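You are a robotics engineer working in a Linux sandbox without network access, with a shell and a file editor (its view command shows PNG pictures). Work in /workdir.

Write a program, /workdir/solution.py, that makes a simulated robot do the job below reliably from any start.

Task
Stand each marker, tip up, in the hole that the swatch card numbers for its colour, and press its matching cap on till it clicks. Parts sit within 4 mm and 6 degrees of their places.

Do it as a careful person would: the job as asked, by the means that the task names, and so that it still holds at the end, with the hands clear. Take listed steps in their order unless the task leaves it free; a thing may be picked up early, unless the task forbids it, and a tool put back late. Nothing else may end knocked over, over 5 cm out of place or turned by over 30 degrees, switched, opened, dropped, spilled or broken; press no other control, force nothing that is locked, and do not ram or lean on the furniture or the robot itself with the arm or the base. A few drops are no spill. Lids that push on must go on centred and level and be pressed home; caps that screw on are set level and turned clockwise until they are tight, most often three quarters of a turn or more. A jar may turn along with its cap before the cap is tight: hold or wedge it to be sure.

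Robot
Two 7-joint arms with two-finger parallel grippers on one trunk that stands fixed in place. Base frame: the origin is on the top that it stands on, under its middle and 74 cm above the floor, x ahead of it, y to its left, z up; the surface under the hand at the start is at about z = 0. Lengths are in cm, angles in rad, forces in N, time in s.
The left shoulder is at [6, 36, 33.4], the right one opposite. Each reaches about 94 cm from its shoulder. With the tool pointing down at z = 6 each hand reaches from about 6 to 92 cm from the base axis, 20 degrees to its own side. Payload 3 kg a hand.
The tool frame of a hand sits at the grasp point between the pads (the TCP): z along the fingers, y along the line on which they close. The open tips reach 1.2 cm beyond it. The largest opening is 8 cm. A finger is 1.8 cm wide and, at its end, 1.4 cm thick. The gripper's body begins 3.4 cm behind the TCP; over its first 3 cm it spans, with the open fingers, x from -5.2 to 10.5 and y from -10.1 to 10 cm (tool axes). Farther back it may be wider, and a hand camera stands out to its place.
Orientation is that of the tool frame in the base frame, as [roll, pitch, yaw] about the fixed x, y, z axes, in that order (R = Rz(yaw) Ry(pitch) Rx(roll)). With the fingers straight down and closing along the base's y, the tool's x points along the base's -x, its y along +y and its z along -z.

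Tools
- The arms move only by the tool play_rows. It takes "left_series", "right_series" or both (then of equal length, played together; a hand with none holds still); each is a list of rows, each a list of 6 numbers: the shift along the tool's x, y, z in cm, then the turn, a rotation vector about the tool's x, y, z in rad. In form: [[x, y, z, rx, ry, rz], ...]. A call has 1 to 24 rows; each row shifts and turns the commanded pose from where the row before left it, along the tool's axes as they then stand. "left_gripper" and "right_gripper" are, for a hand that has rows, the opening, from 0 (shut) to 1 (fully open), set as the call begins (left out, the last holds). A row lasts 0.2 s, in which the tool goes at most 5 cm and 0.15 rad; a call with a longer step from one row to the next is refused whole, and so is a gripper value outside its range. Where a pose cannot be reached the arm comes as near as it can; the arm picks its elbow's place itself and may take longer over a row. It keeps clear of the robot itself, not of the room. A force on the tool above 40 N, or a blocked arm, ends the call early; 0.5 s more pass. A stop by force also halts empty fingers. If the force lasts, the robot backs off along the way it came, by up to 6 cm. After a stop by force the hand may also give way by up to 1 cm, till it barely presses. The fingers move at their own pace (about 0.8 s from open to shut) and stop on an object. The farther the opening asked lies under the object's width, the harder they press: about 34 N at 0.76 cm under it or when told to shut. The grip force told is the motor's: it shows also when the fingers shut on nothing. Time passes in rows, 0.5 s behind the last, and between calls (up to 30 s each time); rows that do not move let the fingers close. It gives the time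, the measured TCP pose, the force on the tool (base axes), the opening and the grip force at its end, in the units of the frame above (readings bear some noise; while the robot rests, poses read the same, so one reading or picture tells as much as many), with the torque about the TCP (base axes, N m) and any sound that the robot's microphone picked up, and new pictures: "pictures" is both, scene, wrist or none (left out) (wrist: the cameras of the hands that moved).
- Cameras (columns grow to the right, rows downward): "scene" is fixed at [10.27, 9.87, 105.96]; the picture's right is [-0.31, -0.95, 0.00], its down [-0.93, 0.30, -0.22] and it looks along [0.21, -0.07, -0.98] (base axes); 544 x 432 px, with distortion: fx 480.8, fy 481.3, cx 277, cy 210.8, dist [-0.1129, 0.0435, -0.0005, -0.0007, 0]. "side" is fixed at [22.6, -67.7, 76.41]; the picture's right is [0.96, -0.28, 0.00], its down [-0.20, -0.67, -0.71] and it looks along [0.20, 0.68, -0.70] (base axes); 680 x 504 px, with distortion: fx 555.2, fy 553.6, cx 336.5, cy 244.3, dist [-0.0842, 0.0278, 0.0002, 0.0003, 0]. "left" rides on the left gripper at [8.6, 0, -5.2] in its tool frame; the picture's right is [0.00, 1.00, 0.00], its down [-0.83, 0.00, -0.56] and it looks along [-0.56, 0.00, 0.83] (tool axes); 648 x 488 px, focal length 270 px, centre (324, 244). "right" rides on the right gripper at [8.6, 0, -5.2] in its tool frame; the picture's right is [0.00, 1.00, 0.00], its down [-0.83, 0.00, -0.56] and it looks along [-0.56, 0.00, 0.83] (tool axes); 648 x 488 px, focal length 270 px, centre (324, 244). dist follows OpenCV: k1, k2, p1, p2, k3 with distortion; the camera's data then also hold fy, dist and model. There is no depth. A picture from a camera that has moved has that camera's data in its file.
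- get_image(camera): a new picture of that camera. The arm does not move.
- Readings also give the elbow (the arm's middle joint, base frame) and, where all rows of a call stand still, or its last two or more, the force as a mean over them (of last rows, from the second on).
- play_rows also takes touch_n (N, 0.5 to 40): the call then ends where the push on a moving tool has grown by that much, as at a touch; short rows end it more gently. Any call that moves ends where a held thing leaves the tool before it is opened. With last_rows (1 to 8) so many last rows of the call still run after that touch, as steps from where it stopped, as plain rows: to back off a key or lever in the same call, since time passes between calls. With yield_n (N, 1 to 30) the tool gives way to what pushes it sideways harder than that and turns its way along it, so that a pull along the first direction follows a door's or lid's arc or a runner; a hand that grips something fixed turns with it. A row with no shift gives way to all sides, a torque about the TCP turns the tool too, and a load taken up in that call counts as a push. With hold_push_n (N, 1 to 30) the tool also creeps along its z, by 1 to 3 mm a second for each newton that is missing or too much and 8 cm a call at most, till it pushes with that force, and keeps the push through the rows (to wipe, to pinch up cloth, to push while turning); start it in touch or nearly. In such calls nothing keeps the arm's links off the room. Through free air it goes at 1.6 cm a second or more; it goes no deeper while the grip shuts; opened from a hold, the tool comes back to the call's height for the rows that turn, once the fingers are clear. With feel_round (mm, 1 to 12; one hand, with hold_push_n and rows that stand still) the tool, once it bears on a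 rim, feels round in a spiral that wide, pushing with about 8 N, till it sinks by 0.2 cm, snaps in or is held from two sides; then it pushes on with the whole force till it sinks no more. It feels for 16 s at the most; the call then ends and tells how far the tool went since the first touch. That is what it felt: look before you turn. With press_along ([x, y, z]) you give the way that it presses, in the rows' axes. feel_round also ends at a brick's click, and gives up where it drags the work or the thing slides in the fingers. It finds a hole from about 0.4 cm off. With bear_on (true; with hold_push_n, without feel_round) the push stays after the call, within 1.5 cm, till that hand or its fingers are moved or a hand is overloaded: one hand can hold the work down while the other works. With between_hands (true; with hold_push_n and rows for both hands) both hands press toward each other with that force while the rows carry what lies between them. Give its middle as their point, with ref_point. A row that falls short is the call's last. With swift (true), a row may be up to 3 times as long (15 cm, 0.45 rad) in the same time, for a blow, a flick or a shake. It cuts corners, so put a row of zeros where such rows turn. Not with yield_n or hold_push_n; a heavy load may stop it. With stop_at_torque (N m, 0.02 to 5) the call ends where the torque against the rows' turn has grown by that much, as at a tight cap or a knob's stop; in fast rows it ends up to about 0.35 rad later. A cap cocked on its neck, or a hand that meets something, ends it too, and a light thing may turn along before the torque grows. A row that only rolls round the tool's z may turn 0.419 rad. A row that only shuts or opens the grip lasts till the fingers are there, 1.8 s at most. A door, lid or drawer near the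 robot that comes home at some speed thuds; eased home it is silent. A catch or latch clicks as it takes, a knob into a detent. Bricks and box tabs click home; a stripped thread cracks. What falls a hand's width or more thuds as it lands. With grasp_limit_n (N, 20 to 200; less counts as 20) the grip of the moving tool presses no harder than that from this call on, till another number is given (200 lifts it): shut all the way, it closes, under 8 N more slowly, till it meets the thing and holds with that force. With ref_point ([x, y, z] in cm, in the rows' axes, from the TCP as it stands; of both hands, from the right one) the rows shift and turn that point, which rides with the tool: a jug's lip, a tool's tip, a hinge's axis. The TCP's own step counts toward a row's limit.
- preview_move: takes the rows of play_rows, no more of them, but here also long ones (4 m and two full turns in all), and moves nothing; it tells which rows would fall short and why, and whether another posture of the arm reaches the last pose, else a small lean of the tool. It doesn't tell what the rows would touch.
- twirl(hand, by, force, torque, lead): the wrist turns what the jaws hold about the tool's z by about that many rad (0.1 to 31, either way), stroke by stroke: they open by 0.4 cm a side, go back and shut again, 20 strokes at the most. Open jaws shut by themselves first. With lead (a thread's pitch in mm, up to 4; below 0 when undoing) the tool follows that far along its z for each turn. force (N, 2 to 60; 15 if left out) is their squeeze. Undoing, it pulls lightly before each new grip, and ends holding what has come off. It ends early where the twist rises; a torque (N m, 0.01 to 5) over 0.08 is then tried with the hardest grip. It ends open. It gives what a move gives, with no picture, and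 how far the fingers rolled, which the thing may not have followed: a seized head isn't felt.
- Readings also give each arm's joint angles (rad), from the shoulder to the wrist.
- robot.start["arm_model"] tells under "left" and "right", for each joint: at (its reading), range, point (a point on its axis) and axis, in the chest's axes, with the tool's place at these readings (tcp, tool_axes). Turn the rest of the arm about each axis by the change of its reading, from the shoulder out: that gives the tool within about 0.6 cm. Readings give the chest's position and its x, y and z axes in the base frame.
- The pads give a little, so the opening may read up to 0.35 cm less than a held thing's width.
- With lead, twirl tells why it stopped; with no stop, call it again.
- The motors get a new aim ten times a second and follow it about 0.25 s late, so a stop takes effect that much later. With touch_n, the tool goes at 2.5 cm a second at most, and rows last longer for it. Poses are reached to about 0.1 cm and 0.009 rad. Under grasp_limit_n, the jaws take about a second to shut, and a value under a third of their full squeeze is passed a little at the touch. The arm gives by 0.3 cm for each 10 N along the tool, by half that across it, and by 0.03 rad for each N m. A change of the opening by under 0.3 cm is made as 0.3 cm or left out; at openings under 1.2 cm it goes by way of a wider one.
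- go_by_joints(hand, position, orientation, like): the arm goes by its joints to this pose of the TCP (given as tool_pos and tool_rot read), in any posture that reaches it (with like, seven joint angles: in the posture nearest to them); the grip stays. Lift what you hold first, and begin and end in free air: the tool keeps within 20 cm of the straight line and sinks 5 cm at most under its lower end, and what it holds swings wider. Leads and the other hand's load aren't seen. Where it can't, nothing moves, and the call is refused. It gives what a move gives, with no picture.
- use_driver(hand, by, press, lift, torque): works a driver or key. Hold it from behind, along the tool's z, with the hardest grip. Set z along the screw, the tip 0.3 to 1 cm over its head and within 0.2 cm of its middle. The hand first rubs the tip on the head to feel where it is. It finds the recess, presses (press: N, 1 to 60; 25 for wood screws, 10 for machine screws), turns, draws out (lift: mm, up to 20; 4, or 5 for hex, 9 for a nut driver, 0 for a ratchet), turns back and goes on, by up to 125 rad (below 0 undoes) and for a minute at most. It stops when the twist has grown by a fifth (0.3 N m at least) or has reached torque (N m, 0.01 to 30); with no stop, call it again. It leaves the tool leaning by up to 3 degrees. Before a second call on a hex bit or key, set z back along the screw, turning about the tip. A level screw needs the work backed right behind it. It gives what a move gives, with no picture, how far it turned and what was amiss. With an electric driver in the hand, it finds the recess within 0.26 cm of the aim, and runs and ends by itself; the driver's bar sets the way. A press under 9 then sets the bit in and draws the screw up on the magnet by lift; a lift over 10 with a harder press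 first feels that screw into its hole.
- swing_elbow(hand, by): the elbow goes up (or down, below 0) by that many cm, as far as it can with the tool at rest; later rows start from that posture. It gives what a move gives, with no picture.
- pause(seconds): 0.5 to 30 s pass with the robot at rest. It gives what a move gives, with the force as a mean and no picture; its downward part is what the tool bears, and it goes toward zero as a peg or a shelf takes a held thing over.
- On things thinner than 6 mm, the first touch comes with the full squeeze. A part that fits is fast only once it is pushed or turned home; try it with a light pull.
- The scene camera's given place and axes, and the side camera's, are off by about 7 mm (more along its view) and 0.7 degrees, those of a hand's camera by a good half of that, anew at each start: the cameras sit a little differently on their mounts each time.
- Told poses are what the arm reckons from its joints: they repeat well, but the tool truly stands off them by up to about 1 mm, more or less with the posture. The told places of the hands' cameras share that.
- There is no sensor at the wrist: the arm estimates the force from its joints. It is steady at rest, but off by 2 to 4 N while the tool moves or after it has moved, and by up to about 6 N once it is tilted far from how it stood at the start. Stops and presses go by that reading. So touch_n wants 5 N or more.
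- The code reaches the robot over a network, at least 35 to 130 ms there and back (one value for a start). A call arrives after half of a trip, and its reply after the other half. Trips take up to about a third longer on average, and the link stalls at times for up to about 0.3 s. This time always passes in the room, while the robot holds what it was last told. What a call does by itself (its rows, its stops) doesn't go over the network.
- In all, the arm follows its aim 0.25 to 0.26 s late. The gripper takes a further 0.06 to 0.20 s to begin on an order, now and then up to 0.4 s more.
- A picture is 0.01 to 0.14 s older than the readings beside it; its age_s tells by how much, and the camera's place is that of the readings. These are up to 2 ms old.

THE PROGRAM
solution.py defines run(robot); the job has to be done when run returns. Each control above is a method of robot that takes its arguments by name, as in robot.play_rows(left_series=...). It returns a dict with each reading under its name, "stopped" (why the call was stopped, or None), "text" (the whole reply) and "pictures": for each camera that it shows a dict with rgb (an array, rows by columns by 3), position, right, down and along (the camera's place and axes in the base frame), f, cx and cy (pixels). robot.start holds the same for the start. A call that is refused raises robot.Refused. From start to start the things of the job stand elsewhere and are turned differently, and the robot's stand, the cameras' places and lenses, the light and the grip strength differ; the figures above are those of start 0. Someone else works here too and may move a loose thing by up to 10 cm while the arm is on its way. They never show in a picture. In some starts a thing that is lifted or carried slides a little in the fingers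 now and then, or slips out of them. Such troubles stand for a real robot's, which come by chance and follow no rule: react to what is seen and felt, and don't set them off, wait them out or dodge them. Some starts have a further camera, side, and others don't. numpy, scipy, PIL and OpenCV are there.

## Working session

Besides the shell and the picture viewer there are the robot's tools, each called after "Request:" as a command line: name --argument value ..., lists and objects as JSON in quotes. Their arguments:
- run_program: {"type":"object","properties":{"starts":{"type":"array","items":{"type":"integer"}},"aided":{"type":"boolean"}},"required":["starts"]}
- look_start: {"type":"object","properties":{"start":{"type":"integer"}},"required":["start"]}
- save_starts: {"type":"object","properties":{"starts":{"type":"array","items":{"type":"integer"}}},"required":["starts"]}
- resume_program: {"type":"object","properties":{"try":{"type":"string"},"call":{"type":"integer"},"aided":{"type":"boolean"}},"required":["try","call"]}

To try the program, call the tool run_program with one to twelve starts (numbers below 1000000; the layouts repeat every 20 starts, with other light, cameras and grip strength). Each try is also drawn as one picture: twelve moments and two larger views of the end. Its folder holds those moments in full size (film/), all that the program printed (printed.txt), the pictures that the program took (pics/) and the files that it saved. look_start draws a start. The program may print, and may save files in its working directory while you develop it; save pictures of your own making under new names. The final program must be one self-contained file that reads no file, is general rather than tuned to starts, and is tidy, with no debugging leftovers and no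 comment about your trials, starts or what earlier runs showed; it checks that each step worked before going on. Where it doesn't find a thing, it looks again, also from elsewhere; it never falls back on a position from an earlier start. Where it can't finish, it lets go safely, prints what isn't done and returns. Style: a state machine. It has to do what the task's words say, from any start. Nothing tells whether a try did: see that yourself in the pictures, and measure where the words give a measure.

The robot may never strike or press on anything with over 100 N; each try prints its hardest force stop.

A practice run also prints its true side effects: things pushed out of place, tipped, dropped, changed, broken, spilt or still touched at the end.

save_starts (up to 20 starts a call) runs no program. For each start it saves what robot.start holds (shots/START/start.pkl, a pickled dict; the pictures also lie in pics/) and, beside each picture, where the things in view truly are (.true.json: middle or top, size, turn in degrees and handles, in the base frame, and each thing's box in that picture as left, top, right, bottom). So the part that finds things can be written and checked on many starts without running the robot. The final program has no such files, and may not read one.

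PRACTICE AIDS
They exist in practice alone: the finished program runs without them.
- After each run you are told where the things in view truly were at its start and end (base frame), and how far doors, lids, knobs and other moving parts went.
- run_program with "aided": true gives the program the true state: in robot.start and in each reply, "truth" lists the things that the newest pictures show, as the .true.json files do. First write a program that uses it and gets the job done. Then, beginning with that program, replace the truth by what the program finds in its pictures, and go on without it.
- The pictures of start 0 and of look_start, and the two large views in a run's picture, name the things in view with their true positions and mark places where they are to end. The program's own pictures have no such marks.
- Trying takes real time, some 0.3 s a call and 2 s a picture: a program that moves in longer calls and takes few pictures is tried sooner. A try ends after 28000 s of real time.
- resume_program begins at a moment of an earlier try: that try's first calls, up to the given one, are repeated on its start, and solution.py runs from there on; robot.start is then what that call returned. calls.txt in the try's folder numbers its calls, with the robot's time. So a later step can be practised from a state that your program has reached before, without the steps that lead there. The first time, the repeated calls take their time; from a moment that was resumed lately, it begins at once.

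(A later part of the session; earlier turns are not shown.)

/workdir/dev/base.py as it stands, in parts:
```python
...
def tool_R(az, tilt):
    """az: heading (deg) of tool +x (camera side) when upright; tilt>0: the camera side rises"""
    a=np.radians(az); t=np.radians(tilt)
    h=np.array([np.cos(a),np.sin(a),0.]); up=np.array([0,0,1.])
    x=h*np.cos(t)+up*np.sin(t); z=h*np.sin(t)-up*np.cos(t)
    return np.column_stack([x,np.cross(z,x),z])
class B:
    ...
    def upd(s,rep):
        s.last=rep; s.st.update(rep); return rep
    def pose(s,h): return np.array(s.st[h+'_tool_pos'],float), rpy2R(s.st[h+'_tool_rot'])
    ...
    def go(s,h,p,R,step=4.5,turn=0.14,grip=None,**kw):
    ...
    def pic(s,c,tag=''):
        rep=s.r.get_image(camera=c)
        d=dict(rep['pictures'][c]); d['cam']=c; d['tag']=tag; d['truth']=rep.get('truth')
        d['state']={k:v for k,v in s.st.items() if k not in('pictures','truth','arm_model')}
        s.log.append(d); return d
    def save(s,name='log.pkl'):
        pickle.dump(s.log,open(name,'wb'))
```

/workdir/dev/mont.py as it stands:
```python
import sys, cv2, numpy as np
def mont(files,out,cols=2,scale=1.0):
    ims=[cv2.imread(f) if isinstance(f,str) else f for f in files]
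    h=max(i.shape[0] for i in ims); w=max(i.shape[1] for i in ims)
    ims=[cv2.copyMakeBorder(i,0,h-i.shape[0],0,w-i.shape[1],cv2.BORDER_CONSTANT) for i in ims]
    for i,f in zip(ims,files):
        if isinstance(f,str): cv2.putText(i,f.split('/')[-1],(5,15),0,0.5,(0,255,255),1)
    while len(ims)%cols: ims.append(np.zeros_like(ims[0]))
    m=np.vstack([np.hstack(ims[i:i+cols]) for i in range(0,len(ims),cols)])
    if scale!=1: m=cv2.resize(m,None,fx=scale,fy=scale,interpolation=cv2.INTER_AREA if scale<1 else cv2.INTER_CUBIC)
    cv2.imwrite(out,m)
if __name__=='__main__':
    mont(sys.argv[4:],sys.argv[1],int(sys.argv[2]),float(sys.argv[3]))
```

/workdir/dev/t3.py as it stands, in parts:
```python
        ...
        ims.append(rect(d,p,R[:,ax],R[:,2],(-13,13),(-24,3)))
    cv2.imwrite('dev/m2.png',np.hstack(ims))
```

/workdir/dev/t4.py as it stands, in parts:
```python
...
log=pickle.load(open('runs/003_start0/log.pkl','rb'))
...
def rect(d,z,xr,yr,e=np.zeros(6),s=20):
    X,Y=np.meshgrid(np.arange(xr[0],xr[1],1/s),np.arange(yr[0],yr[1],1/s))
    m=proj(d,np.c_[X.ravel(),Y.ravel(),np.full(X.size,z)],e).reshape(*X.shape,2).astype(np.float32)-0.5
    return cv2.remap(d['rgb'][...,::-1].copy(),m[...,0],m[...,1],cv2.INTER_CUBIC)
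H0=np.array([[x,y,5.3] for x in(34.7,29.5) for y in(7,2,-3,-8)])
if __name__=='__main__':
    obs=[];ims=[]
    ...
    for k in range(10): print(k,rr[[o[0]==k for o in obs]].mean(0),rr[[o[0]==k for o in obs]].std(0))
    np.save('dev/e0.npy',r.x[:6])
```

View /workdir/dev/m1.png

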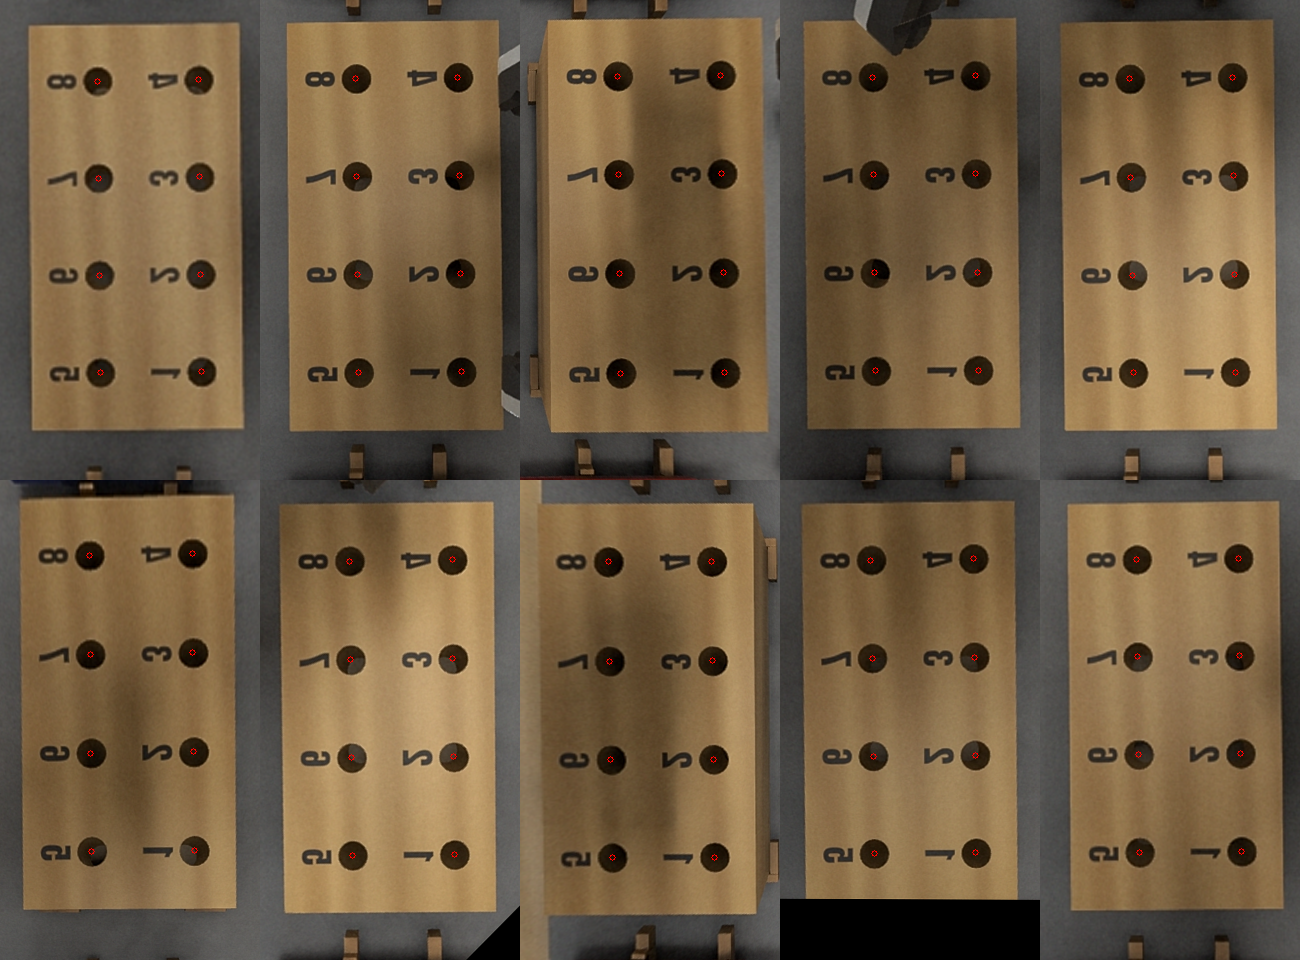

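```bash
cd /workdir; cat > dev/t5.py <<'EOF'
import sys; sys.path.insert(0,'dev')
from t4 import *
e=np.load('dev/e0.npy')
def grid(im,xr,yr,s,step=1):
    for a in np.arange(np.ceil(xr[0]),xr[1],step):
        x=int((a-xr[0])*s); cv2.putText(im,'%g'%a,(x-5,12),0,0.35,(0,255,255))
        for b in np.arange(np.ceil(yr[0]),yr[1],step): cv2.circle(im,(x,int((b-yr[0])*s)),1,(0,255,255),-1)
    for b in np.arange(np.ceil(yr[0]),yr[1],step): cv2.putText(im,'%g'%b,(2,int((b-yr[0])*s)+4),0,0.35,(0,255,255))
    return im
def R_(d,z,xr,yr,s,step=1): return grid(cv2.convertScaleAbs(rect(d,z,xr,yr,e,s),alpha=1.6),xr,yr,s,step)
if __name__=='__main__':
    cv2.imwrite('dev/m1.png',np.vstack([R_(log[10],2.55,(22,42),(17,26),80),R_(log[11],1.85,(36,56),(18,27),80)]))
    cv2.imwrite('dev/m2.png',R_(log[0],1.15,(20,56),(-36,36),20,2).transpose(1,0,2))
    cv2.imwrite('dev/m2.png',R_(log[0],1.15,(20,56),(-36,36),20,2))
EOF
python3 dev/t5.py
```

```text
(no output)
```

View /workdir/dev/m1.png

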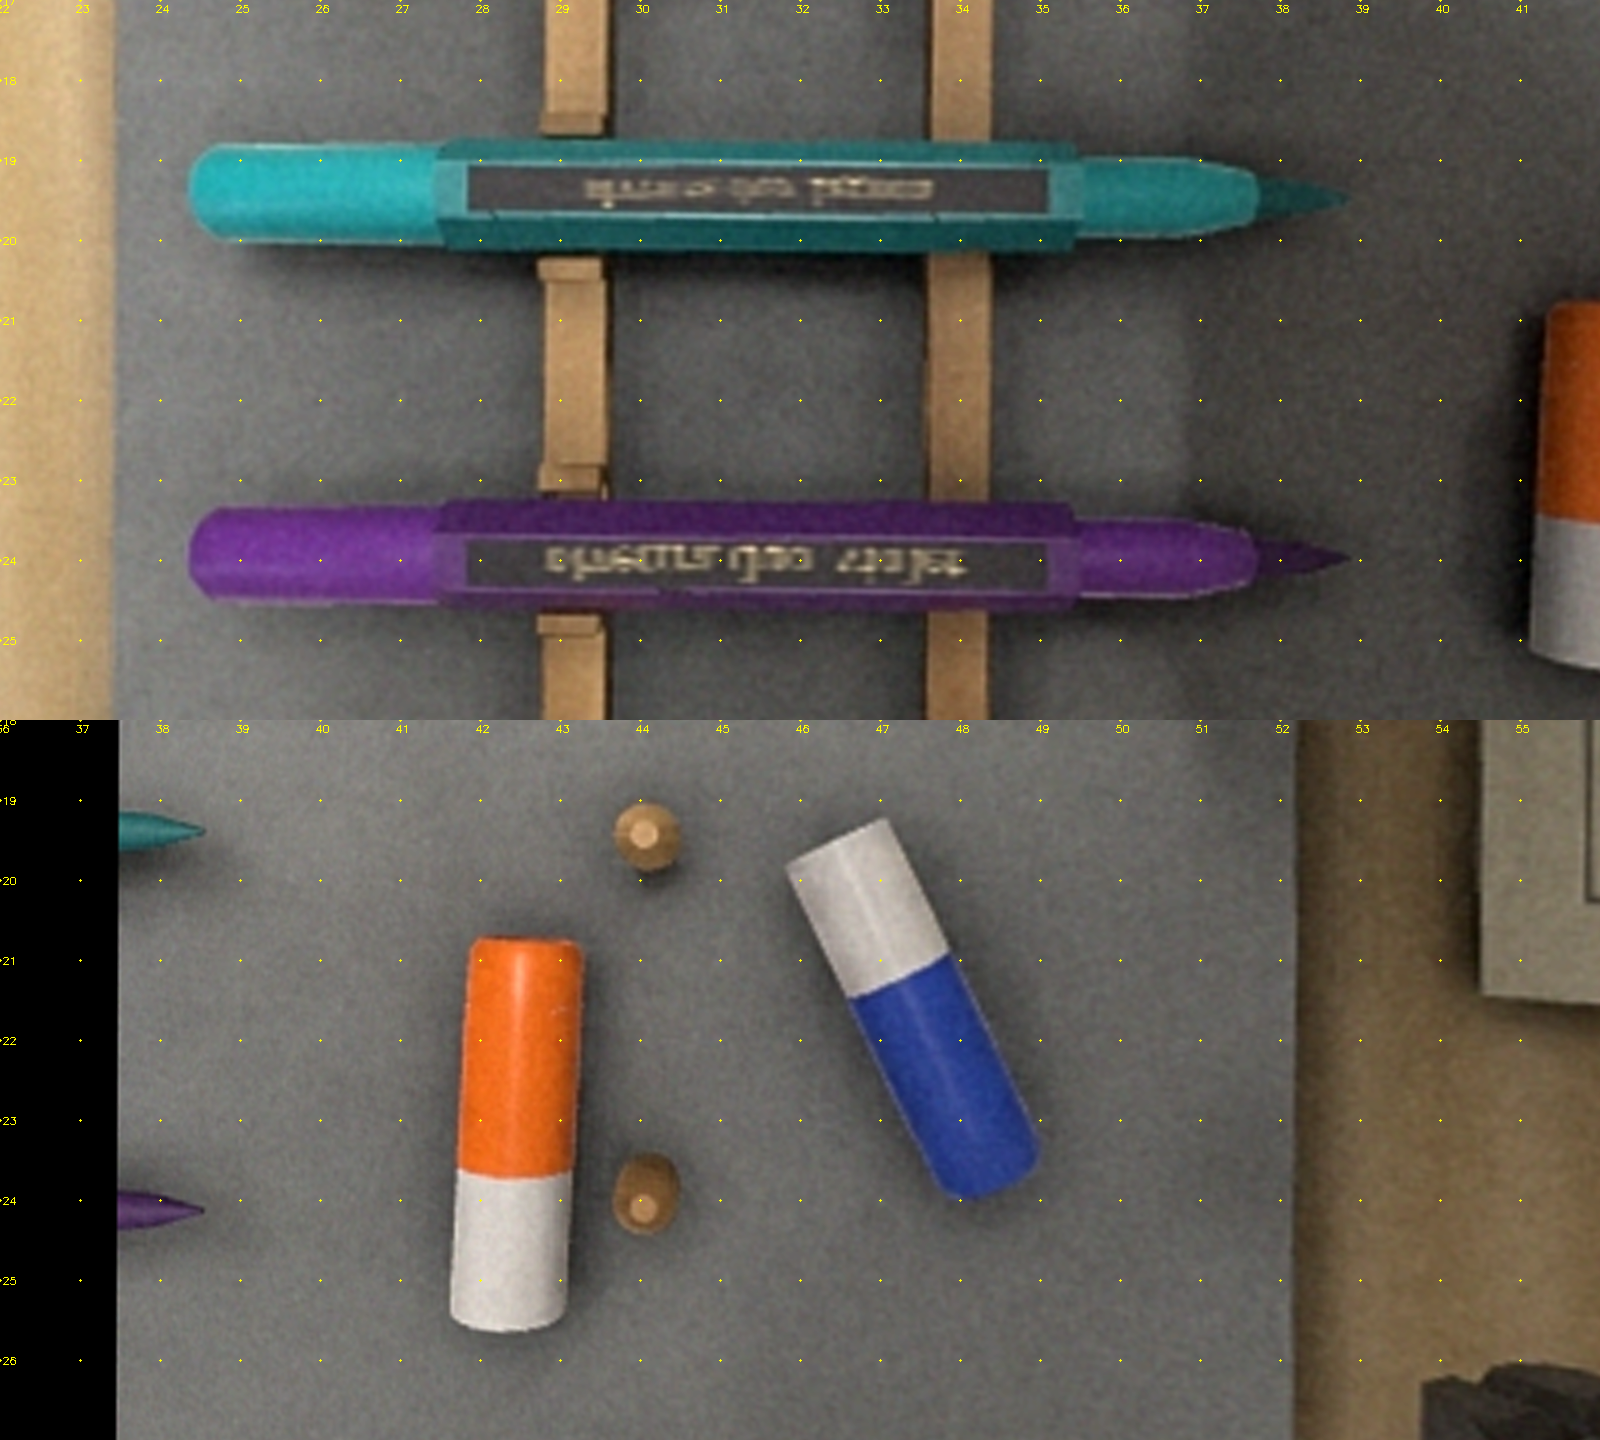

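View /workdir/dev/m2.png

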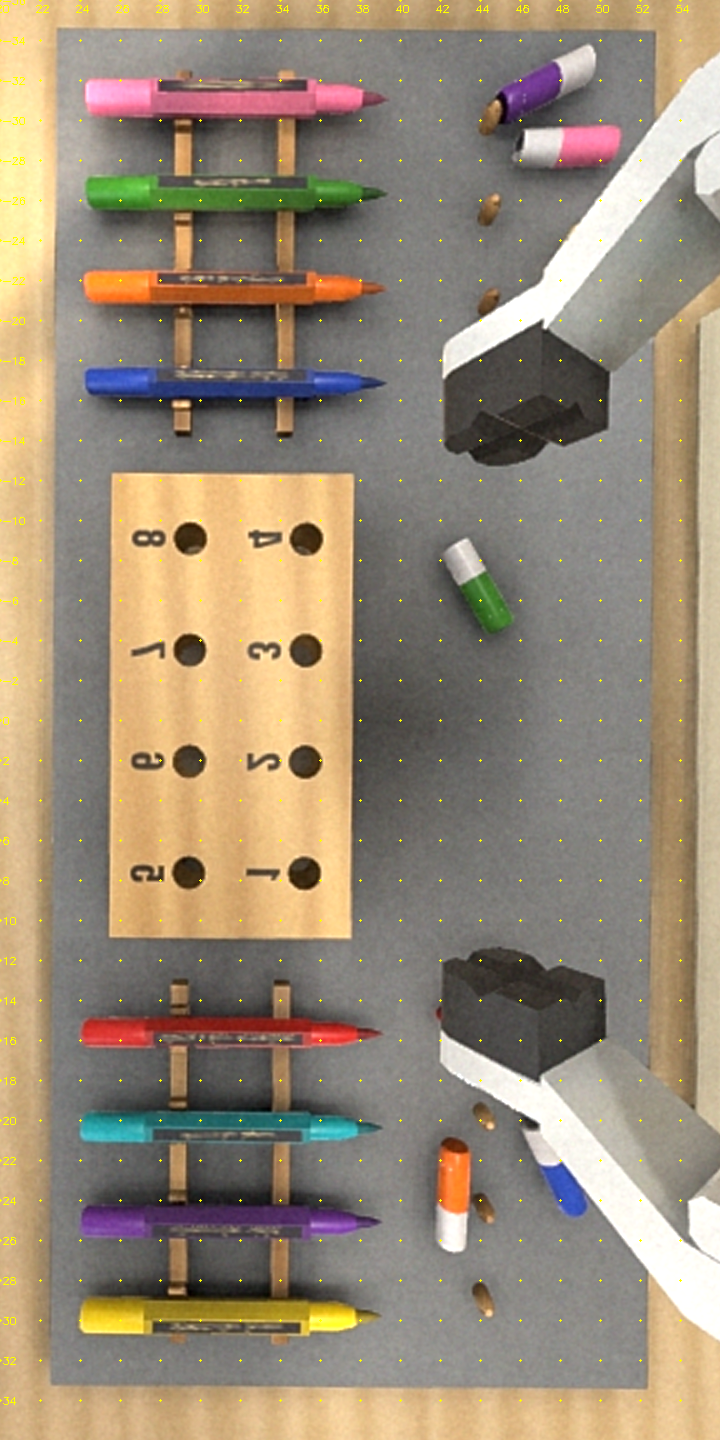

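```bash
cd /workdir; cat > dev/e4.py <<'EOF'
def run(robot):
    b=B(robot)
    def rep(tag):
        l=b.last; print('##',tag,np.round(b.pose('left')[0],2),'F',l['left_contact_force'],'M',l['left_moment'],'w',l['left_width'],l['left_gripper_force'],'|',l['stopped'],'|',{k:v for k,v in l.items() if not k.startswith(('left','right','chest','text','pictures','truth','stopped'))})
    def truth(near):
        d=b.pic('left')
        for t in d['truth']['things'] if isinstance(d['truth'],dict) else d['truth']:
            if np.linalg.norm(np.array(t['centre'][:2])-near[:2])<3: print('   T',t)
    def hold(g,n=4,**k): return b.upd(robot.play_rows(left_series=[[0]*6]*n,left_gripper=g,**k))
    def swing(p,az0,t0,az1,t1):
        p0=b.pose('left')[0]
        for i in range(1,4): b.go('left',p0+(np.array(p)-p0)*i/3,tool_R(az0+(az1-az0)*i/3,t0+(t1-t0)*i/3))
    b.go('right',[42,-40,35],tool_R(180,0))
    R=tool_R(180,40)
    b.go('left',[32.9,15,9],R,grip=0.35); truth(np.array([31.6,15]))
    b.go('left',[32.9,15,9],R)
    b.go('left',[32.9,15,3.05],R,step=1,touch_n=6); rep('down')
    b.pic('left')
    hold(0); rep('grip'); truth(np.array([31.6,15]))
    b.go('left',[32.9,15,20],R); rep('lift'); truth(np.array([31.6,15]))
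    hole=np.array([29.76,1.8]); R2=tool_R(0,-50)
    swing([hole[0]+0.55,hole[1],20],180,40,0,-50); truth(hole)
    b.go('left',[hole[0]+0.55,hole[1],14.6],R2);b.go('left',[hole[0]+0.55,hole[1],14.6],R2); rep('above'); truth(hole)
    b.go('left',[hole[0]+0.55,hole[1],9.0],R2,step=0.3,touch_n=6); rep('insert'); truth(hole); b.pic('side')
    hold(0.35); rep('open'); truth(hole)
    b.go('left',[hole[0]+0.55,hole[1],24],R2); truth(hole)
    swing([43,13,15],0,-50,90,20)
    d=b.pic('left'); 
    T=[t for t in d['truth'] if 'cap' in t['name']]; T=min(T,key=lambda t:np.linalg.norm(np.array(t['centre'][:2])-[43.6,13.2])); print(T)
    b.save()
EOF
cat dev/base.py dev/e4.py > solution.py
```

```text
(no output)
```

Request:
run_program --starts '[0]' --aided true

```text
start 0: the program ran to its end; ended at 32 s after 28 calls; force stops 0; side effects: none; picture: runs/005_start0/film.png
truly, at the start (base frame, cm): broad marker middle [31.6, 19.5, 2.5], turned 90.0 degrees; broad marker middle [31.6, -16.0, 2.5], turned 90.0 degrees; broad marker middle [31.6, -25.0, 2.5], turned 90.0 degrees; broad marker middle [31.6, 28.5, 2.5], turned 90.0 degrees; broad marker middle [31.6, -20.5, 2.5], turned 90.0 degrees; broad marker middle [31.6, 15.0, 2.5], turned 90.0 degrees; broad marker middle [31.6, -29.5, 2.5], turned 90.0 degrees; broad marker middle [31.6, 24.0, 2.5], turned 90.0 degrees; marker cap middle [46.7, -17.5, 1.8], turned -137.0 degrees; marker cap middle [47.3, 21.6, 1.8], turned -18.0 degrees; marker cap middle [43.4, -6.5, 1.8], turned -23.0 degrees; marker cap middle [47.4, -21.7, 1.8], turned -142.0 degrees; marker cap middle [42.4, 23.1, 1.8], turned -170.0 degrees; marker cap middle [43.6, 13.2, 1.8], turned 52.0 degrees; marker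 cap middle [47.6, -27.9, 1.8], turned -85.0 degrees; marker cap middle [46.5, -30.9, 1.8], turned 71.0 degrees
truly, at the end (base frame, cm): broad marker middle [31.7, 19.5, 2.5], turned 90.0 degrees; broad marker middle [31.7, -16.0, 2.5], turned 90.0 degrees; broad marker middle [31.7, -25.0, 2.5], turned 90.0 degrees; broad marker middle [31.7, 28.5, 2.5], turned 90.0 degrees; broad marker middle [31.7, -20.5, 2.5], turned 90.0 degrees; broad marker middle [18.0, 3.8, 1.1], turned 72.0 degrees; broad marker middle [31.7, -29.5, 2.5], turned 90.0 degrees; broad marker middle [31.7, 24.0, 2.5], turned 90.0 degrees; marker cap middle [46.6, -17.6, 1.8], turned -144.0 degrees; marker cap middle [47.5, 21.5, 1.8], turned -26.0 degrees; marker cap middle [43.6, -6.6, 1.8], turned -30.0 degrees; marker cap middle [47.3, -21.8, 1.8], turned -149.0 degrees; marker cap middle [42.2, 23.1, 1.8], turned -177.0 degrees; marker cap middle [43.7, 13.4, 1.8], turned 44.0 degrees; marker cap middle [47.6, -28.1, 1.8], turned -92.0 degrees; marker cap middle [46.6, -30.7, 1.8], turned 63.0 degrees
_z': [18.2, 19.5]}
left err [ 0.06 -0.04 -0.01] [ 0.009 -0.002  0.   ] q [0.424, -0.262, 0.382, 2.69, 0.058, 0.871, -0.3] F [0.5, 0.5, -0.1] w 1.22
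left err [0.01 0.04 0.02] [-0.002  0.002  0.001] q [0.782, -0.265, 0.014, 2.77, 0.609, 0.63, -1.794] F [0.6, 1.5, -1.4] w 1.22
left err [ 0.04  0.02 -0.06] [ 0.     0.003 -0.005] q [0.782, 0.216, -0.072, 2.197, 0.536, 1.487, -2.704] F [-0.2, -2.0, -1.4] w 1.22
   T {'name': 'broad marker', 'centre': [29.1, 1.8, 18.7], 'size': [1.4, 1.2, 14.3], 'yaw': -90.0, 'tilt': 0, 'foot_top_z': [11.5, 25.8]}
left err [-0.   -0.02  0.  ] [-0.002 -0.002  0.006] q [0.775, 0.318, -0.054, 2.211, 0.559, 1.379, -2.754] F [-0.6, -0.7, 0.4] w 1.22
left err [-0.03 -0.04  0.02] [-0.001 -0.002 -0.006] q [0.777, 0.319, -0.054, 2.208, 0.553, 1.381, -2.756] F [-0.3, -0.4, 0.1] w 1.22
## above [30.28  1.76 14.62] F [-0.3, -0.4, 0.1] M [-0.08, 0.25, 0.04] w 1.22 34.4 | None | {'t': 21.7}
   T {'name': 'broad marker', 'centre': [29.1, 1.8, 13.3], 'size': [1.4, 1.2, 14.3], 'yaw': -90.0, 'tilt': 0, 'foot_top_z': [6.2, 20.5]}
STOPPED stopped in row 5 (left hand): the force on the tool changed by as much as was asked; the commanded pose now lies on the row's line, as far along as the tool got
left err [-0.04 -0.02  4.72] [-0.001 -0.002 -0.006] q [0.773, 0.339, -0.049, 2.208, 0.557, 1.365, -2.765] F [-0.9, 0.3, 0.4] w 1.22
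## insert [30.27  1.78 13.72] F [-0.9, 0.3, 0.4] M [-0.09, 0.12, 0.13] w 1.22 34.2 | stopped in row 5 (left hand): the force on the tool changed by as much as was asked; the commanded pose now lies on the row's line, as far along as the tool got | {'t': 23.5}
   T {'name': 'broad marker', 'centre': [29.1, 1.8, 12.5], 'size': [1.4, 1.2, 14.3], 'yaw': -90.0, 'tilt': 0, 'foot_top_z': [5.3, 19.6]}
## open [30.27  1.78 13.72] F [-1.1, 0.3, 0.2] M [-0.1, 0.1, 0.13] w 2.81 0.1 | None | {'t': 25.4}
left err [ 0.02 -0.03  0.03] [ 0.001 -0.002 -0.003] q [0.745, 0.141, -0.038, 2.18, 0.522, 1.559, -2.651] F [-0.8, -1.5, -1.8] w 2.81
left err [0.01 0.03 0.  ] [0.001 0.001 0.01 ] q [0.723, -0.096, -0.052, 2.52, 0.527, 0.967, -2.297] F [-1.5, -0.7, 1.1] w 2.81
left err [-0.06 -0.05 -0.06] [-0.004 -0.002 -0.003] q [0.632, -0.105, 0.044, 2.649, 0.115, 0.586, -1.517] F [-0.8, 0.3, 0.6] w 2.81
left err [0.05 0.03 0.11] [ 0.004 -0.003 -0.003] q [0.569, 0.093, 0.068, 2.454, -0.391, 0.848, -0.637] F [0.5, -0.9, 1.4] w 2.81
{'name': 'marker cap', 'centre': [43.7, 13.4, 1.8], 'size': [1.4, 1.4, 4.6], 'yaw': 44.0, 'tilt': 90, 'foot_top_z': [0.9, 2.6]}
```

```bash
cd /workdir; head -16 runs/005_start0/printed.txt; P=runs/005_start0/pics; python3 dev/mont.py dev/m1.png 3 1.0 $(ls $P/*left.png | tail -11 | head -8) $(ls $P/*side.png | tail -1)
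```

```text
right err [-0.01 -0.07 -0.03] [ 0.006 -0.006 -0.002] q [0.023, -0.604, -0.124, 2.601, -0.072, 1.138, -0.049] F [1.1, -0.2, -1.1] w 7.99
left err [-0.04 -0.05  0.04] [ 0.004  0.004 -0.   ] q [0.265, 0.246, 0.241, 2.487, 0.304, 1.063, 0.283] F [-0.9, 0.4, -0.4] w 2.77
   T {'name': 'broad marker', 'centre': [31.6, 15.0, 2.5], 'size': [1.4, 1.2, 14.3], 'yaw': 90.0, 'tilt': 90, 'foot_top_z': [1.9, 3.1]}
left err [-0.02  0.08 -0.05] [-0.008 -0.004  0.   ] q [0.262, 0.244, 0.243, 2.494, 0.311, 1.051, 0.267] F [-1.3, 0.0, 0.5] w 2.77
STOPPED stopped in row 6 (left hand): the force on the tool changed by as much as was asked; the commanded pose now lies on the row's line, as far along as the tool got
left err [0.07 0.01 0.57] [-0.006 -0.007  0.003] q [0.272, 0.401, 0.232, 2.464, 0.295, 0.922, 0.258] F [-0.4, 1.1, 3.9] w 2.77
## down [32.97 15.01  3.62] F [-0.4, 1.1, 3.9] M [-0.05, 0.07, -0.01] w 2.77 0.1 | stopped in row 6 (left hand): the force on the tool changed by as much as was asked; the commanded pose now lies on the row's line, as far along as the tool got | {'t': 8.7}
## grip [32.97 15.    3.66] F [0.0, -0.4, 1.1] M [0.14, 0.2, -0.06] w 1.22 34.0 | None | {'t': 10.5}
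   T {'name': 'broad marker', 'centre': [31.6, 15.0, 2.5], 'size': [1.4, 1.2, 14.3], 'yaw': 90.0, 'tilt': 90, 'foot_top_z': [1.9, 3.1]}
left err [-0.1  -0.09 -0.02] [-0. -0. -0.] q [0.248, -0.031, 0.25, 2.47, 0.326, 1.351, 0.316] F [-0.7, -1.6, -2.4] w 1.22
## lift [32.8  14.91 19.98] F [-0.7, -1.6, -2.4] M [0.23, 0.29, -0.22] w 1.22 33.6 | None | {'t': 12.1}
   T {'name': 'broad marker', 'centre': [31.5, 14.9, 18.8], 'size': [1.4, 1.2, 14.3], 'yaw': 90.0, 'tilt': 90, 'foot_top_z': [18.2, 19.5]}
left err [ 0.06 -0.04 -0.01] [ 0.009 -0.002  0.   ] q [0.424, -0.262, 0.382, 2.69, 0.058, 0.871, -0.3] F [0.5, 0.5, -0.1] w 1.22
left err [0.01 0.04 0.02] [-0.002  0.002  0.001] q [0.782, -0.265, 0.014, 2.77, 0.609, 0.63, -1.794] F [0.6, 1.5, -1.4] w 1.22
left err [ 0.04  0.02 -0.06] [ 0.     0.003 -0.005] q [0.782, 0.216, -0.072, 2.197, 0.536, 1.487, -2.704] F [-0.2, -2.0, -1.4] w 1.22
   T {'name': 'broad marker', 'centre': [29.1, 1.8, 18.7], 'size': [1.4, 1.2, 14.3], 'yaw': -90.0, 'tilt': 0, 'foot_top_z': [11.5, 25.8]}
```

View /workdir/dev/m1.png

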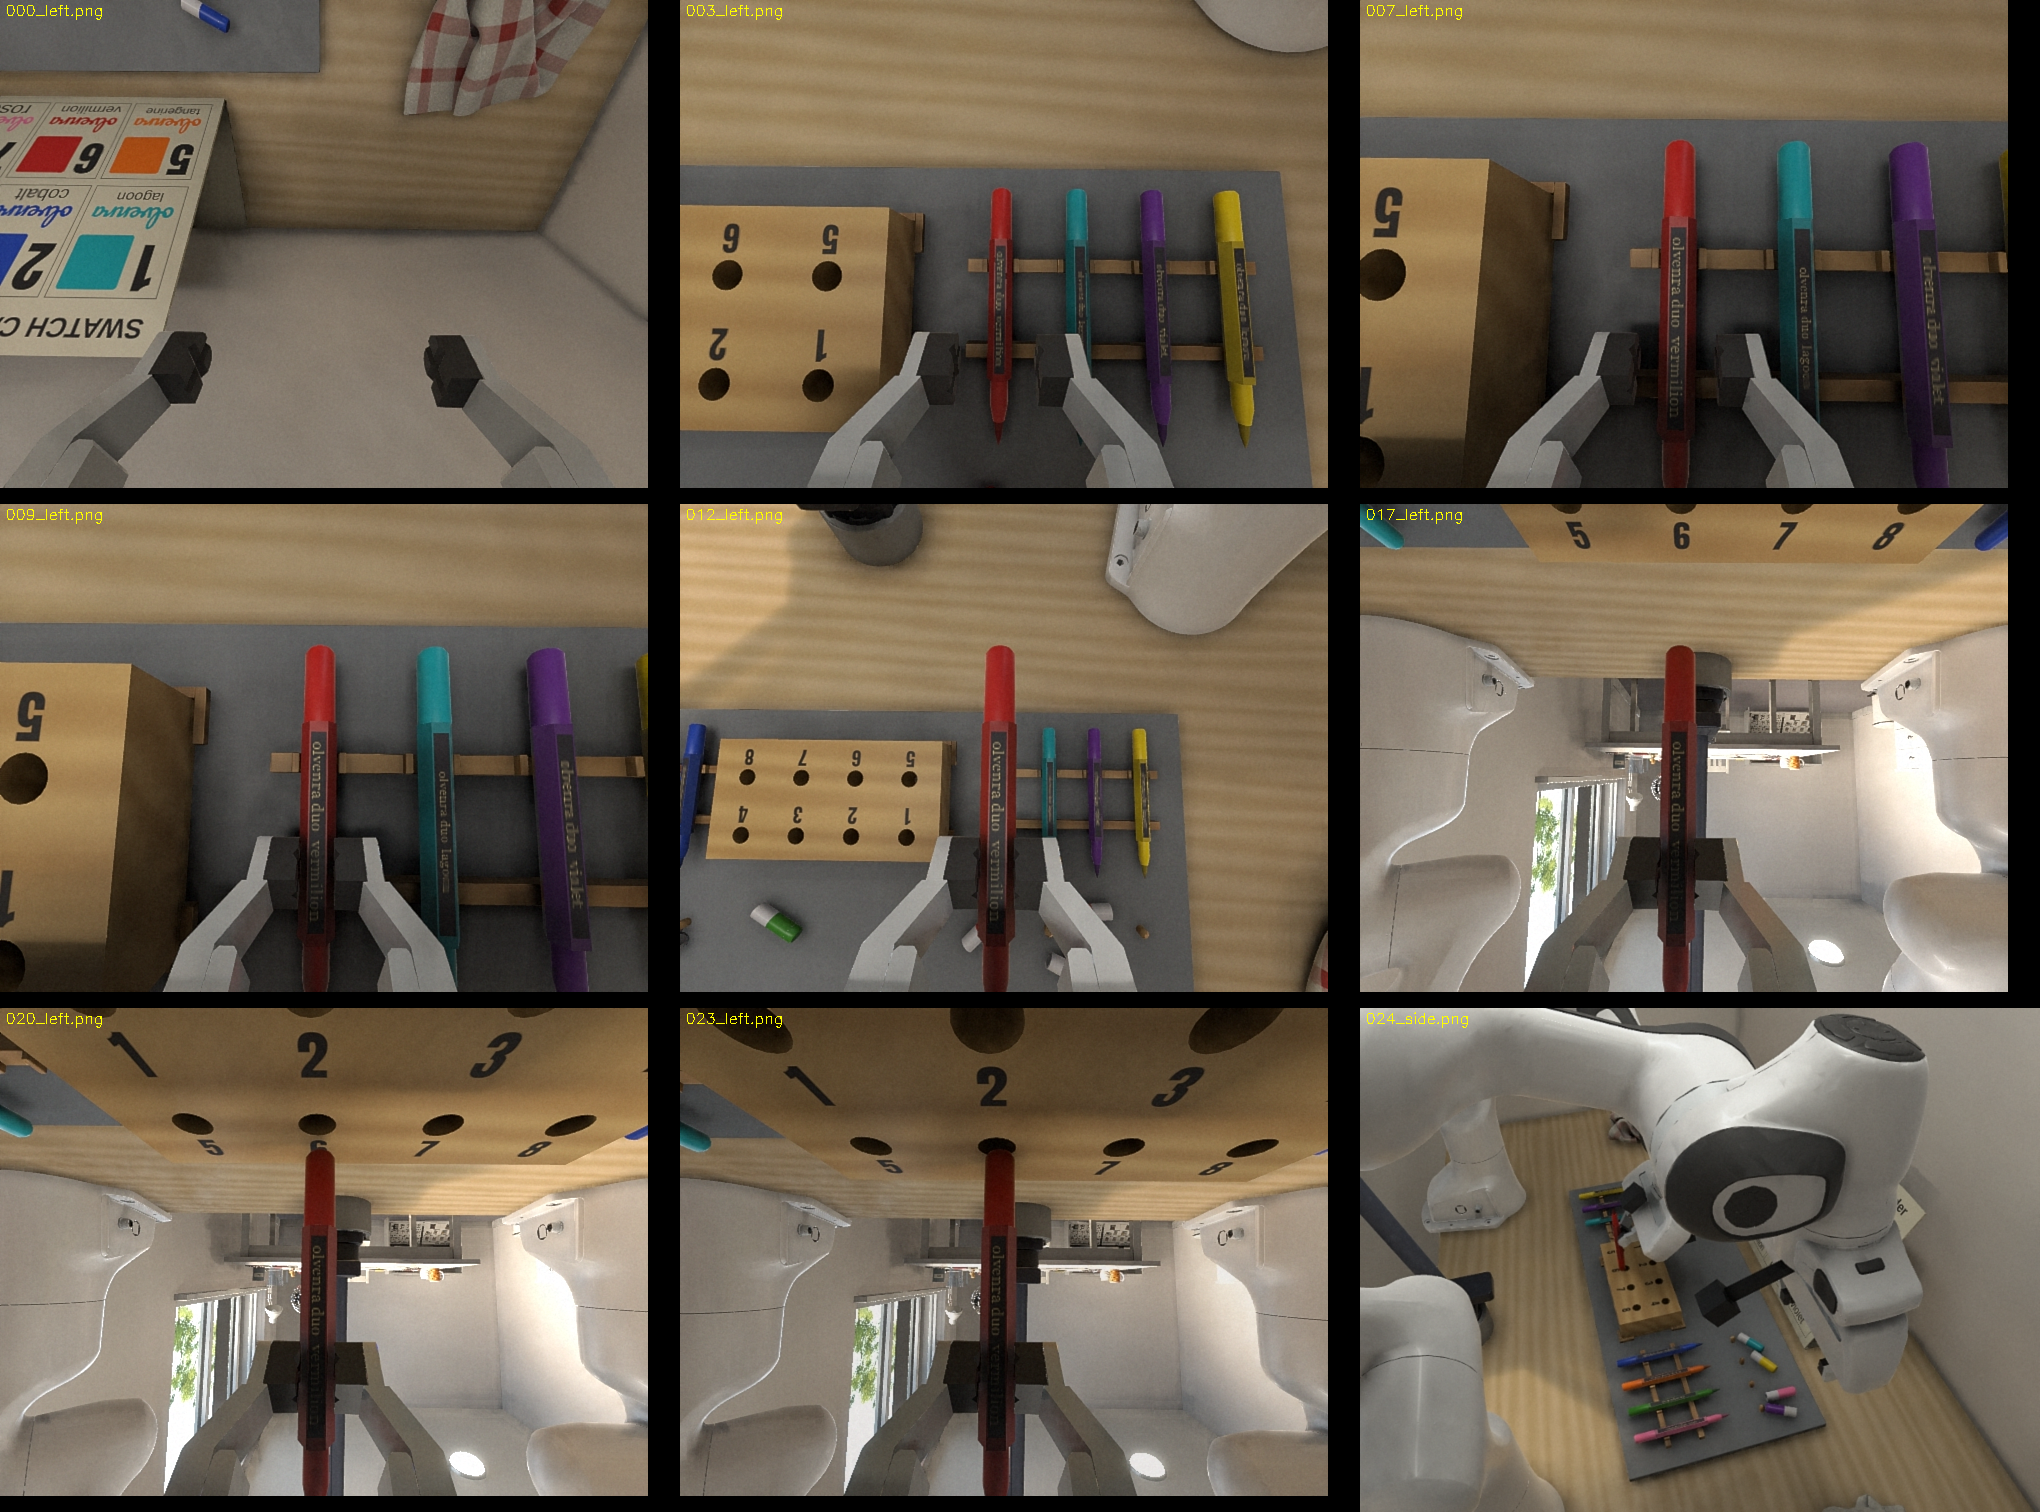

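```bash
cd /workdir; cat > dev/e4.py <<'EOF'
def run(robot):
    b=B(robot)
    def rep(tag):
        l=b.last; print('##',tag,np.round(b.pose('left')[0],2),'F',l['left_contact_force'],'M',l['left_moment'],'w',l['left_width'],l['left_gripper_force'],'|',l['stopped'],'|',{k:v for k,v in l.items() if not k.startswith(('left','right','chest','text','pictures','truth','stopped'))})
    def truth(near):
        d=b.pic('left')
        for t in d['truth']:
            if np.linalg.norm(np.array(t['centre'][:2])-near[:2])<3: print('   T',t)
    def hold(g,n=4,**k): return b.upd(robot.play_rows(left_series=[[0]*6]*n,left_gripper=g,**k))
    def swing(p,az0,t0,az1,t1):
        p0=b.pose('left')[0]
        for i in range(1,4): b.go('left',p0+(np.array(p)-p0)*i/3,tool_R(az0+(az1-az0)*i/3,t0+(t1-t0)*i/3))
    b.go('right',[42,-40,35],tool_R(180,0))
    R=tool_R(180,40)
    b.go('left',[35.2,15,9],R,grip=0.35); truth(np.array([31.6,15]))
    b.go('left',[35.2,15,9],R)
    b.go('left',[35.2,15,3.2],R,step=1,touch_n=6); rep('down')
    hold(0); rep('grip'); truth(np.array([31.6,15])); off=b.pose('left')[0][2]-2.5; along=b.pose('left')[0][0]-24.45
    b.go('left',[35.2,15,20],R); rep('lift'); truth(np.array([31.6,15]))
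    hole=np.array([29.76,1.8]); R2=tool_R(0,-50)
    swing([hole[0]+off,hole[1],22],180,40,0,-50); truth(hole)
    b.go('left',[hole[0]+off,hole[1],along+6],R2);b.go('left',[hole[0]+off,hole[1],along+6],R2); rep('above'); truth(hole)
    b.go('left',[hole[0]+off,hole[1],along+0.5],R2,step=0.3,touch_n=6); rep('insert'); truth(hole); b.pic('side')
    hold(0.35); rep('open'); truth(hole)
    b.go('left',[hole[0]+off,hole[1],24],R2); truth(hole)
    swing([43,13,15],0,-50,90,20)
    d=b.pic('left'); 
    T=[t for t in d['truth'] if 'cap' in t['name']]; T=min(T,key=lambda t:np.linalg.norm(np.array(t['centre'][:2])-[43.6,13.2])); print(T)
    az=T['yaw']-90; c=np.array(T['centre']); m=np.array([np.cos(np.radians(az)),np.sin(np.radians(az)),0])
    swing(c+[0,0,10],90,20,az,35)
    R=tool_R(az,35); g=c-0.9*m
    b.go('left',g+[0,0,4],R,grip=0.3);b.go('left',g+[0,0,4],R); truth(c)
    b.go('left',g+[0,0,0.95],R,step=0.5,touch_n=6); rep('down');  truth(c)
    hold(0); rep('grip'); truth(c); off=b.pose('left')[0][2]-1.8
    b.go('left',g+[0,0,20],R); rep('lift'); truth(c)
    R2=tool_R(0,-55)
    swing([hole[0]+off,hole[1],22],az,35,0,-55); truth(hole)
    b.go('left',[hole[0]+off,hole[1],19.3],R2); b.go('left',[hole[0]+off,hole[1],19.3],R2); rep('above'); truth(hole)
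    b.go('left',[hole[0]+off,hole[1],14],R2,step=0.3,touch_n=6); rep('on'); truth(hole); print(b.last['text'])
    for f in (10,15,20,30):
        p=b.pose('left')[0]
        b.go('left',p-[0,0,1.5],R2,step=0.1,touch_n=f); rep('press%d'%f); truth(hole)
    print(b.last['text'])
    hold(0.35); rep('open'); truth(hole)
    b.go('left',[hole[0]+off,hole[1],24],R2); truth(hole)
    b.save()
EOF
cat dev/base.py dev/e4.py > solution.py
```

```text
(no output)
```

Request:
run_program --starts '[0]' --aided true

```text
start 0: the program ran to its end; ended at 78 s after 60 calls; force stops 0; side effects: none; picture: runs/006_start0/film.png
truly, at the start (base frame, cm): broad marker middle [31.6, 19.5, 2.5], turned 90.0 degrees; broad marker middle [31.6, -16.0, 2.5], turned 90.0 degrees; broad marker middle [31.6, -25.0, 2.5], turned 90.0 degrees; broad marker middle [31.6, 28.5, 2.5], turned 90.0 degrees; broad marker middle [31.6, -20.5, 2.5], turned 90.0 degrees; broad marker middle [31.6, 15.0, 2.5], turned 90.0 degrees; broad marker middle [31.6, -29.5, 2.5], turned 90.0 degrees; broad marker middle [31.6, 24.0, 2.5], turned 90.0 degrees; marker cap middle [46.7, -17.5, 1.8], turned -137.0 degrees; marker cap middle [47.3, 21.6, 1.8], turned -18.0 degrees; marker cap middle [43.4, -6.5, 1.8], turned -23.0 degrees; marker cap middle [47.4, -21.7, 1.8], turned -142.0 degrees; marker cap middle [42.4, 23.1, 1.8], turned -170.0 degrees; marker cap middle [43.6, 13.2, 1.8], turned 52.0 degrees; marker cap middle [47.6, -27.9, 1.8], turned -85.0 degrees; marker cap middle [46.5, -30.9, 1.8], turned 71.0 degrees
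truly, at the end (base frame, cm): broad marker middle [31.7, 19.5, 2.5], turned 90.0 degrees; broad marker middle [31.7, -16.0, 2.5], turned 90.0 degrees; broad marker middle [31.7, -25.0, 2.5], turned 90.0 degrees; broad marker middle [31.7, 28.5, 2.5], turned 90.0 degrees; broad marker middle [31.7, -20.5, 2.5], turned 90.0 degrees; broad marker middle [29.8, 1.9, 8.9], turned -128.0 degrees; broad marker middle [31.7, -29.5, 2.5], turned 90.0 degrees; broad marker middle [31.7, 24.0, 2.5], turned 90.0 degrees; marker cap middle [46.6, -17.6, 1.8], turned -144.0 degrees; marker cap middle [47.5, 21.5, 1.8], turned -26.0 degrees; marker cap middle [43.6, -6.6, 1.8], turned -30.0 degrees; marker cap middle [47.3, -21.8, 1.8], turned -149.0 degrees; marker cap middle [42.2, 23.1, 1.8], turned -177.0 degrees; marker cap middle [43.7, 13.4, 1.8], turned 44.0 degrees; marker cap middle [47.6, -28.1, 1.8], turned -92.0 degrees; marker cap middle [46.6, -30.7, 1.8], turned 63.0 degrees
e': 'broad marker', 'centre': [29.7, 1.9, 8.9], 'size': [1.4, 1.2, 14.3], 'yaw': -125.0, 'tilt': 0, 'foot_top_z': [1.7, 16.0]}
left err [-0.03  0.04 -0.03] [-0.006  0.002 -0.002] q [-0.33, 0.866, 1.037, 2.138, -0.08, 1.271, -2.279] F [0.1, 0.1, 1.9] w 0.0
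## press15 [31.87  1.83 11.04] F [0.1, 0.1, 1.9] M [-0.01, 0.04, 0.2] w 0.0 26.3 | None | {'t': 66.8}
   T {'name': 'broad marker', 'centre': [29.6, 1.9, 8.9], 'size': [1.4, 1.2, 14.3], 'yaw': -125.0, 'tilt': 0, 'foot_top_z': [1.7, 16.0]}
left err [-0.13 -0.02  0.02] [-0.001  0.     0.004] q [-0.311, 0.888, 1.009, 2.135, -0.096, 1.244, -2.278] F [-0.1, -1.7, 0.8] w 0.0
## press20 [31.74  1.81  9.56] F [-0.1, -1.7, 0.8] M [0.05, 0.14, -0.05] w 0.0 25.8 | None | {'t': 70.7}
   T {'name': 'broad marker', 'centre': [29.5, 1.9, 8.9], 'size': [1.4, 1.2, 14.3], 'yaw': -126.0, 'tilt': 2, 'foot_top_z': [1.7, 16.0]}
left err [ 0.01 -0.03 -0.04] [-0.001  0.    -0.004] q [-0.284, 0.918, 0.979, 2.121, -0.119, 1.232, -2.285] F [1.2, -1.3, 1.6] w 0.0
## press30 [31.75  1.78  8.02] F [1.2, -1.3, 1.6] M [0.13, 0.1, -0.2] w 0.0 26.5 | None | {'t': 74.4}
   T {'name': 'broad marker', 'centre': [29.4, 1.8, 8.9], 'size': [1.4, 1.2, 14.3], 'yaw': -128.0, 'tilt': 3, 'foot_top_z': [1.7, 16.1]}
t: 74.4
left_tool_pos: [31.75, 1.78, 8.02]
left_tool_rot: [3.14, 0.96, -0.005]
left_contact_force: [1.2, -1.3, 1.6]
left_moment: [0.13, 0.1, -0.2]
left_width: 0.0
left_gripper_force: 26.5
left_joint angles: [-0.284, 0.918, 0.979, 2.121, -0.119, 1.232, -2.285]
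left_elbow: [34.7, 37.3, 48.89]
right_tool_pos: [41.99, -39.99, 35.04]
right_tool_rot: [3.14, 0.002, 3.14]
right_contact_force: [1.2, -0.3, -0.7]
right_moment: [-0.11, 0.18, 0.14]
right_width: 7.99
right_gripper_force: 0.0
right_joint angles: [0.023, -0.602, -0.12, 2.597, -0.073, 1.143, -0.044]
right_elbow: [-5.11, -37.2, 64.1]
left joints allow a turn about the tool's z of: [1.92, -4.887]
chest position: [0.02, 0.0, 33.41]
chest axes: [[1.0, 0.0, 0.0], [0.0, 1.0, 0.0], [0.0, 0.0, 1.0]]
## open [31.74  1.78  8.02] F [1.1, -1.2, 1.6] M [0.13, 0.09, -0.19] w 2.81 0.0 | None | {'t': 76.2}
   T {'name': 'broad marker', 'centre': [29.8, 1.9, 8.9], 'size': [1.4, 1.2, 14.3], 'yaw': -128.0, 'tilt': 0, 'foot_top_z': [1.7, 16.0]}
left err [-0.05 -0.05  0.01] [ 0.001 -0.006  0.003] q [-0.524, 0.654, 1.3, 2.131, 0.093, 1.478, -2.241] F [-0.4, -1.6, -1.2] w 2.81
   T {'name': 'broad marker', 'centre': [29.8, 1.9, 8.9], 'size': [1.4, 1.2, 14.3], 'yaw': -128.0, 'tilt': 0, 'foot_top_z': [1.7, 16.0]}
```

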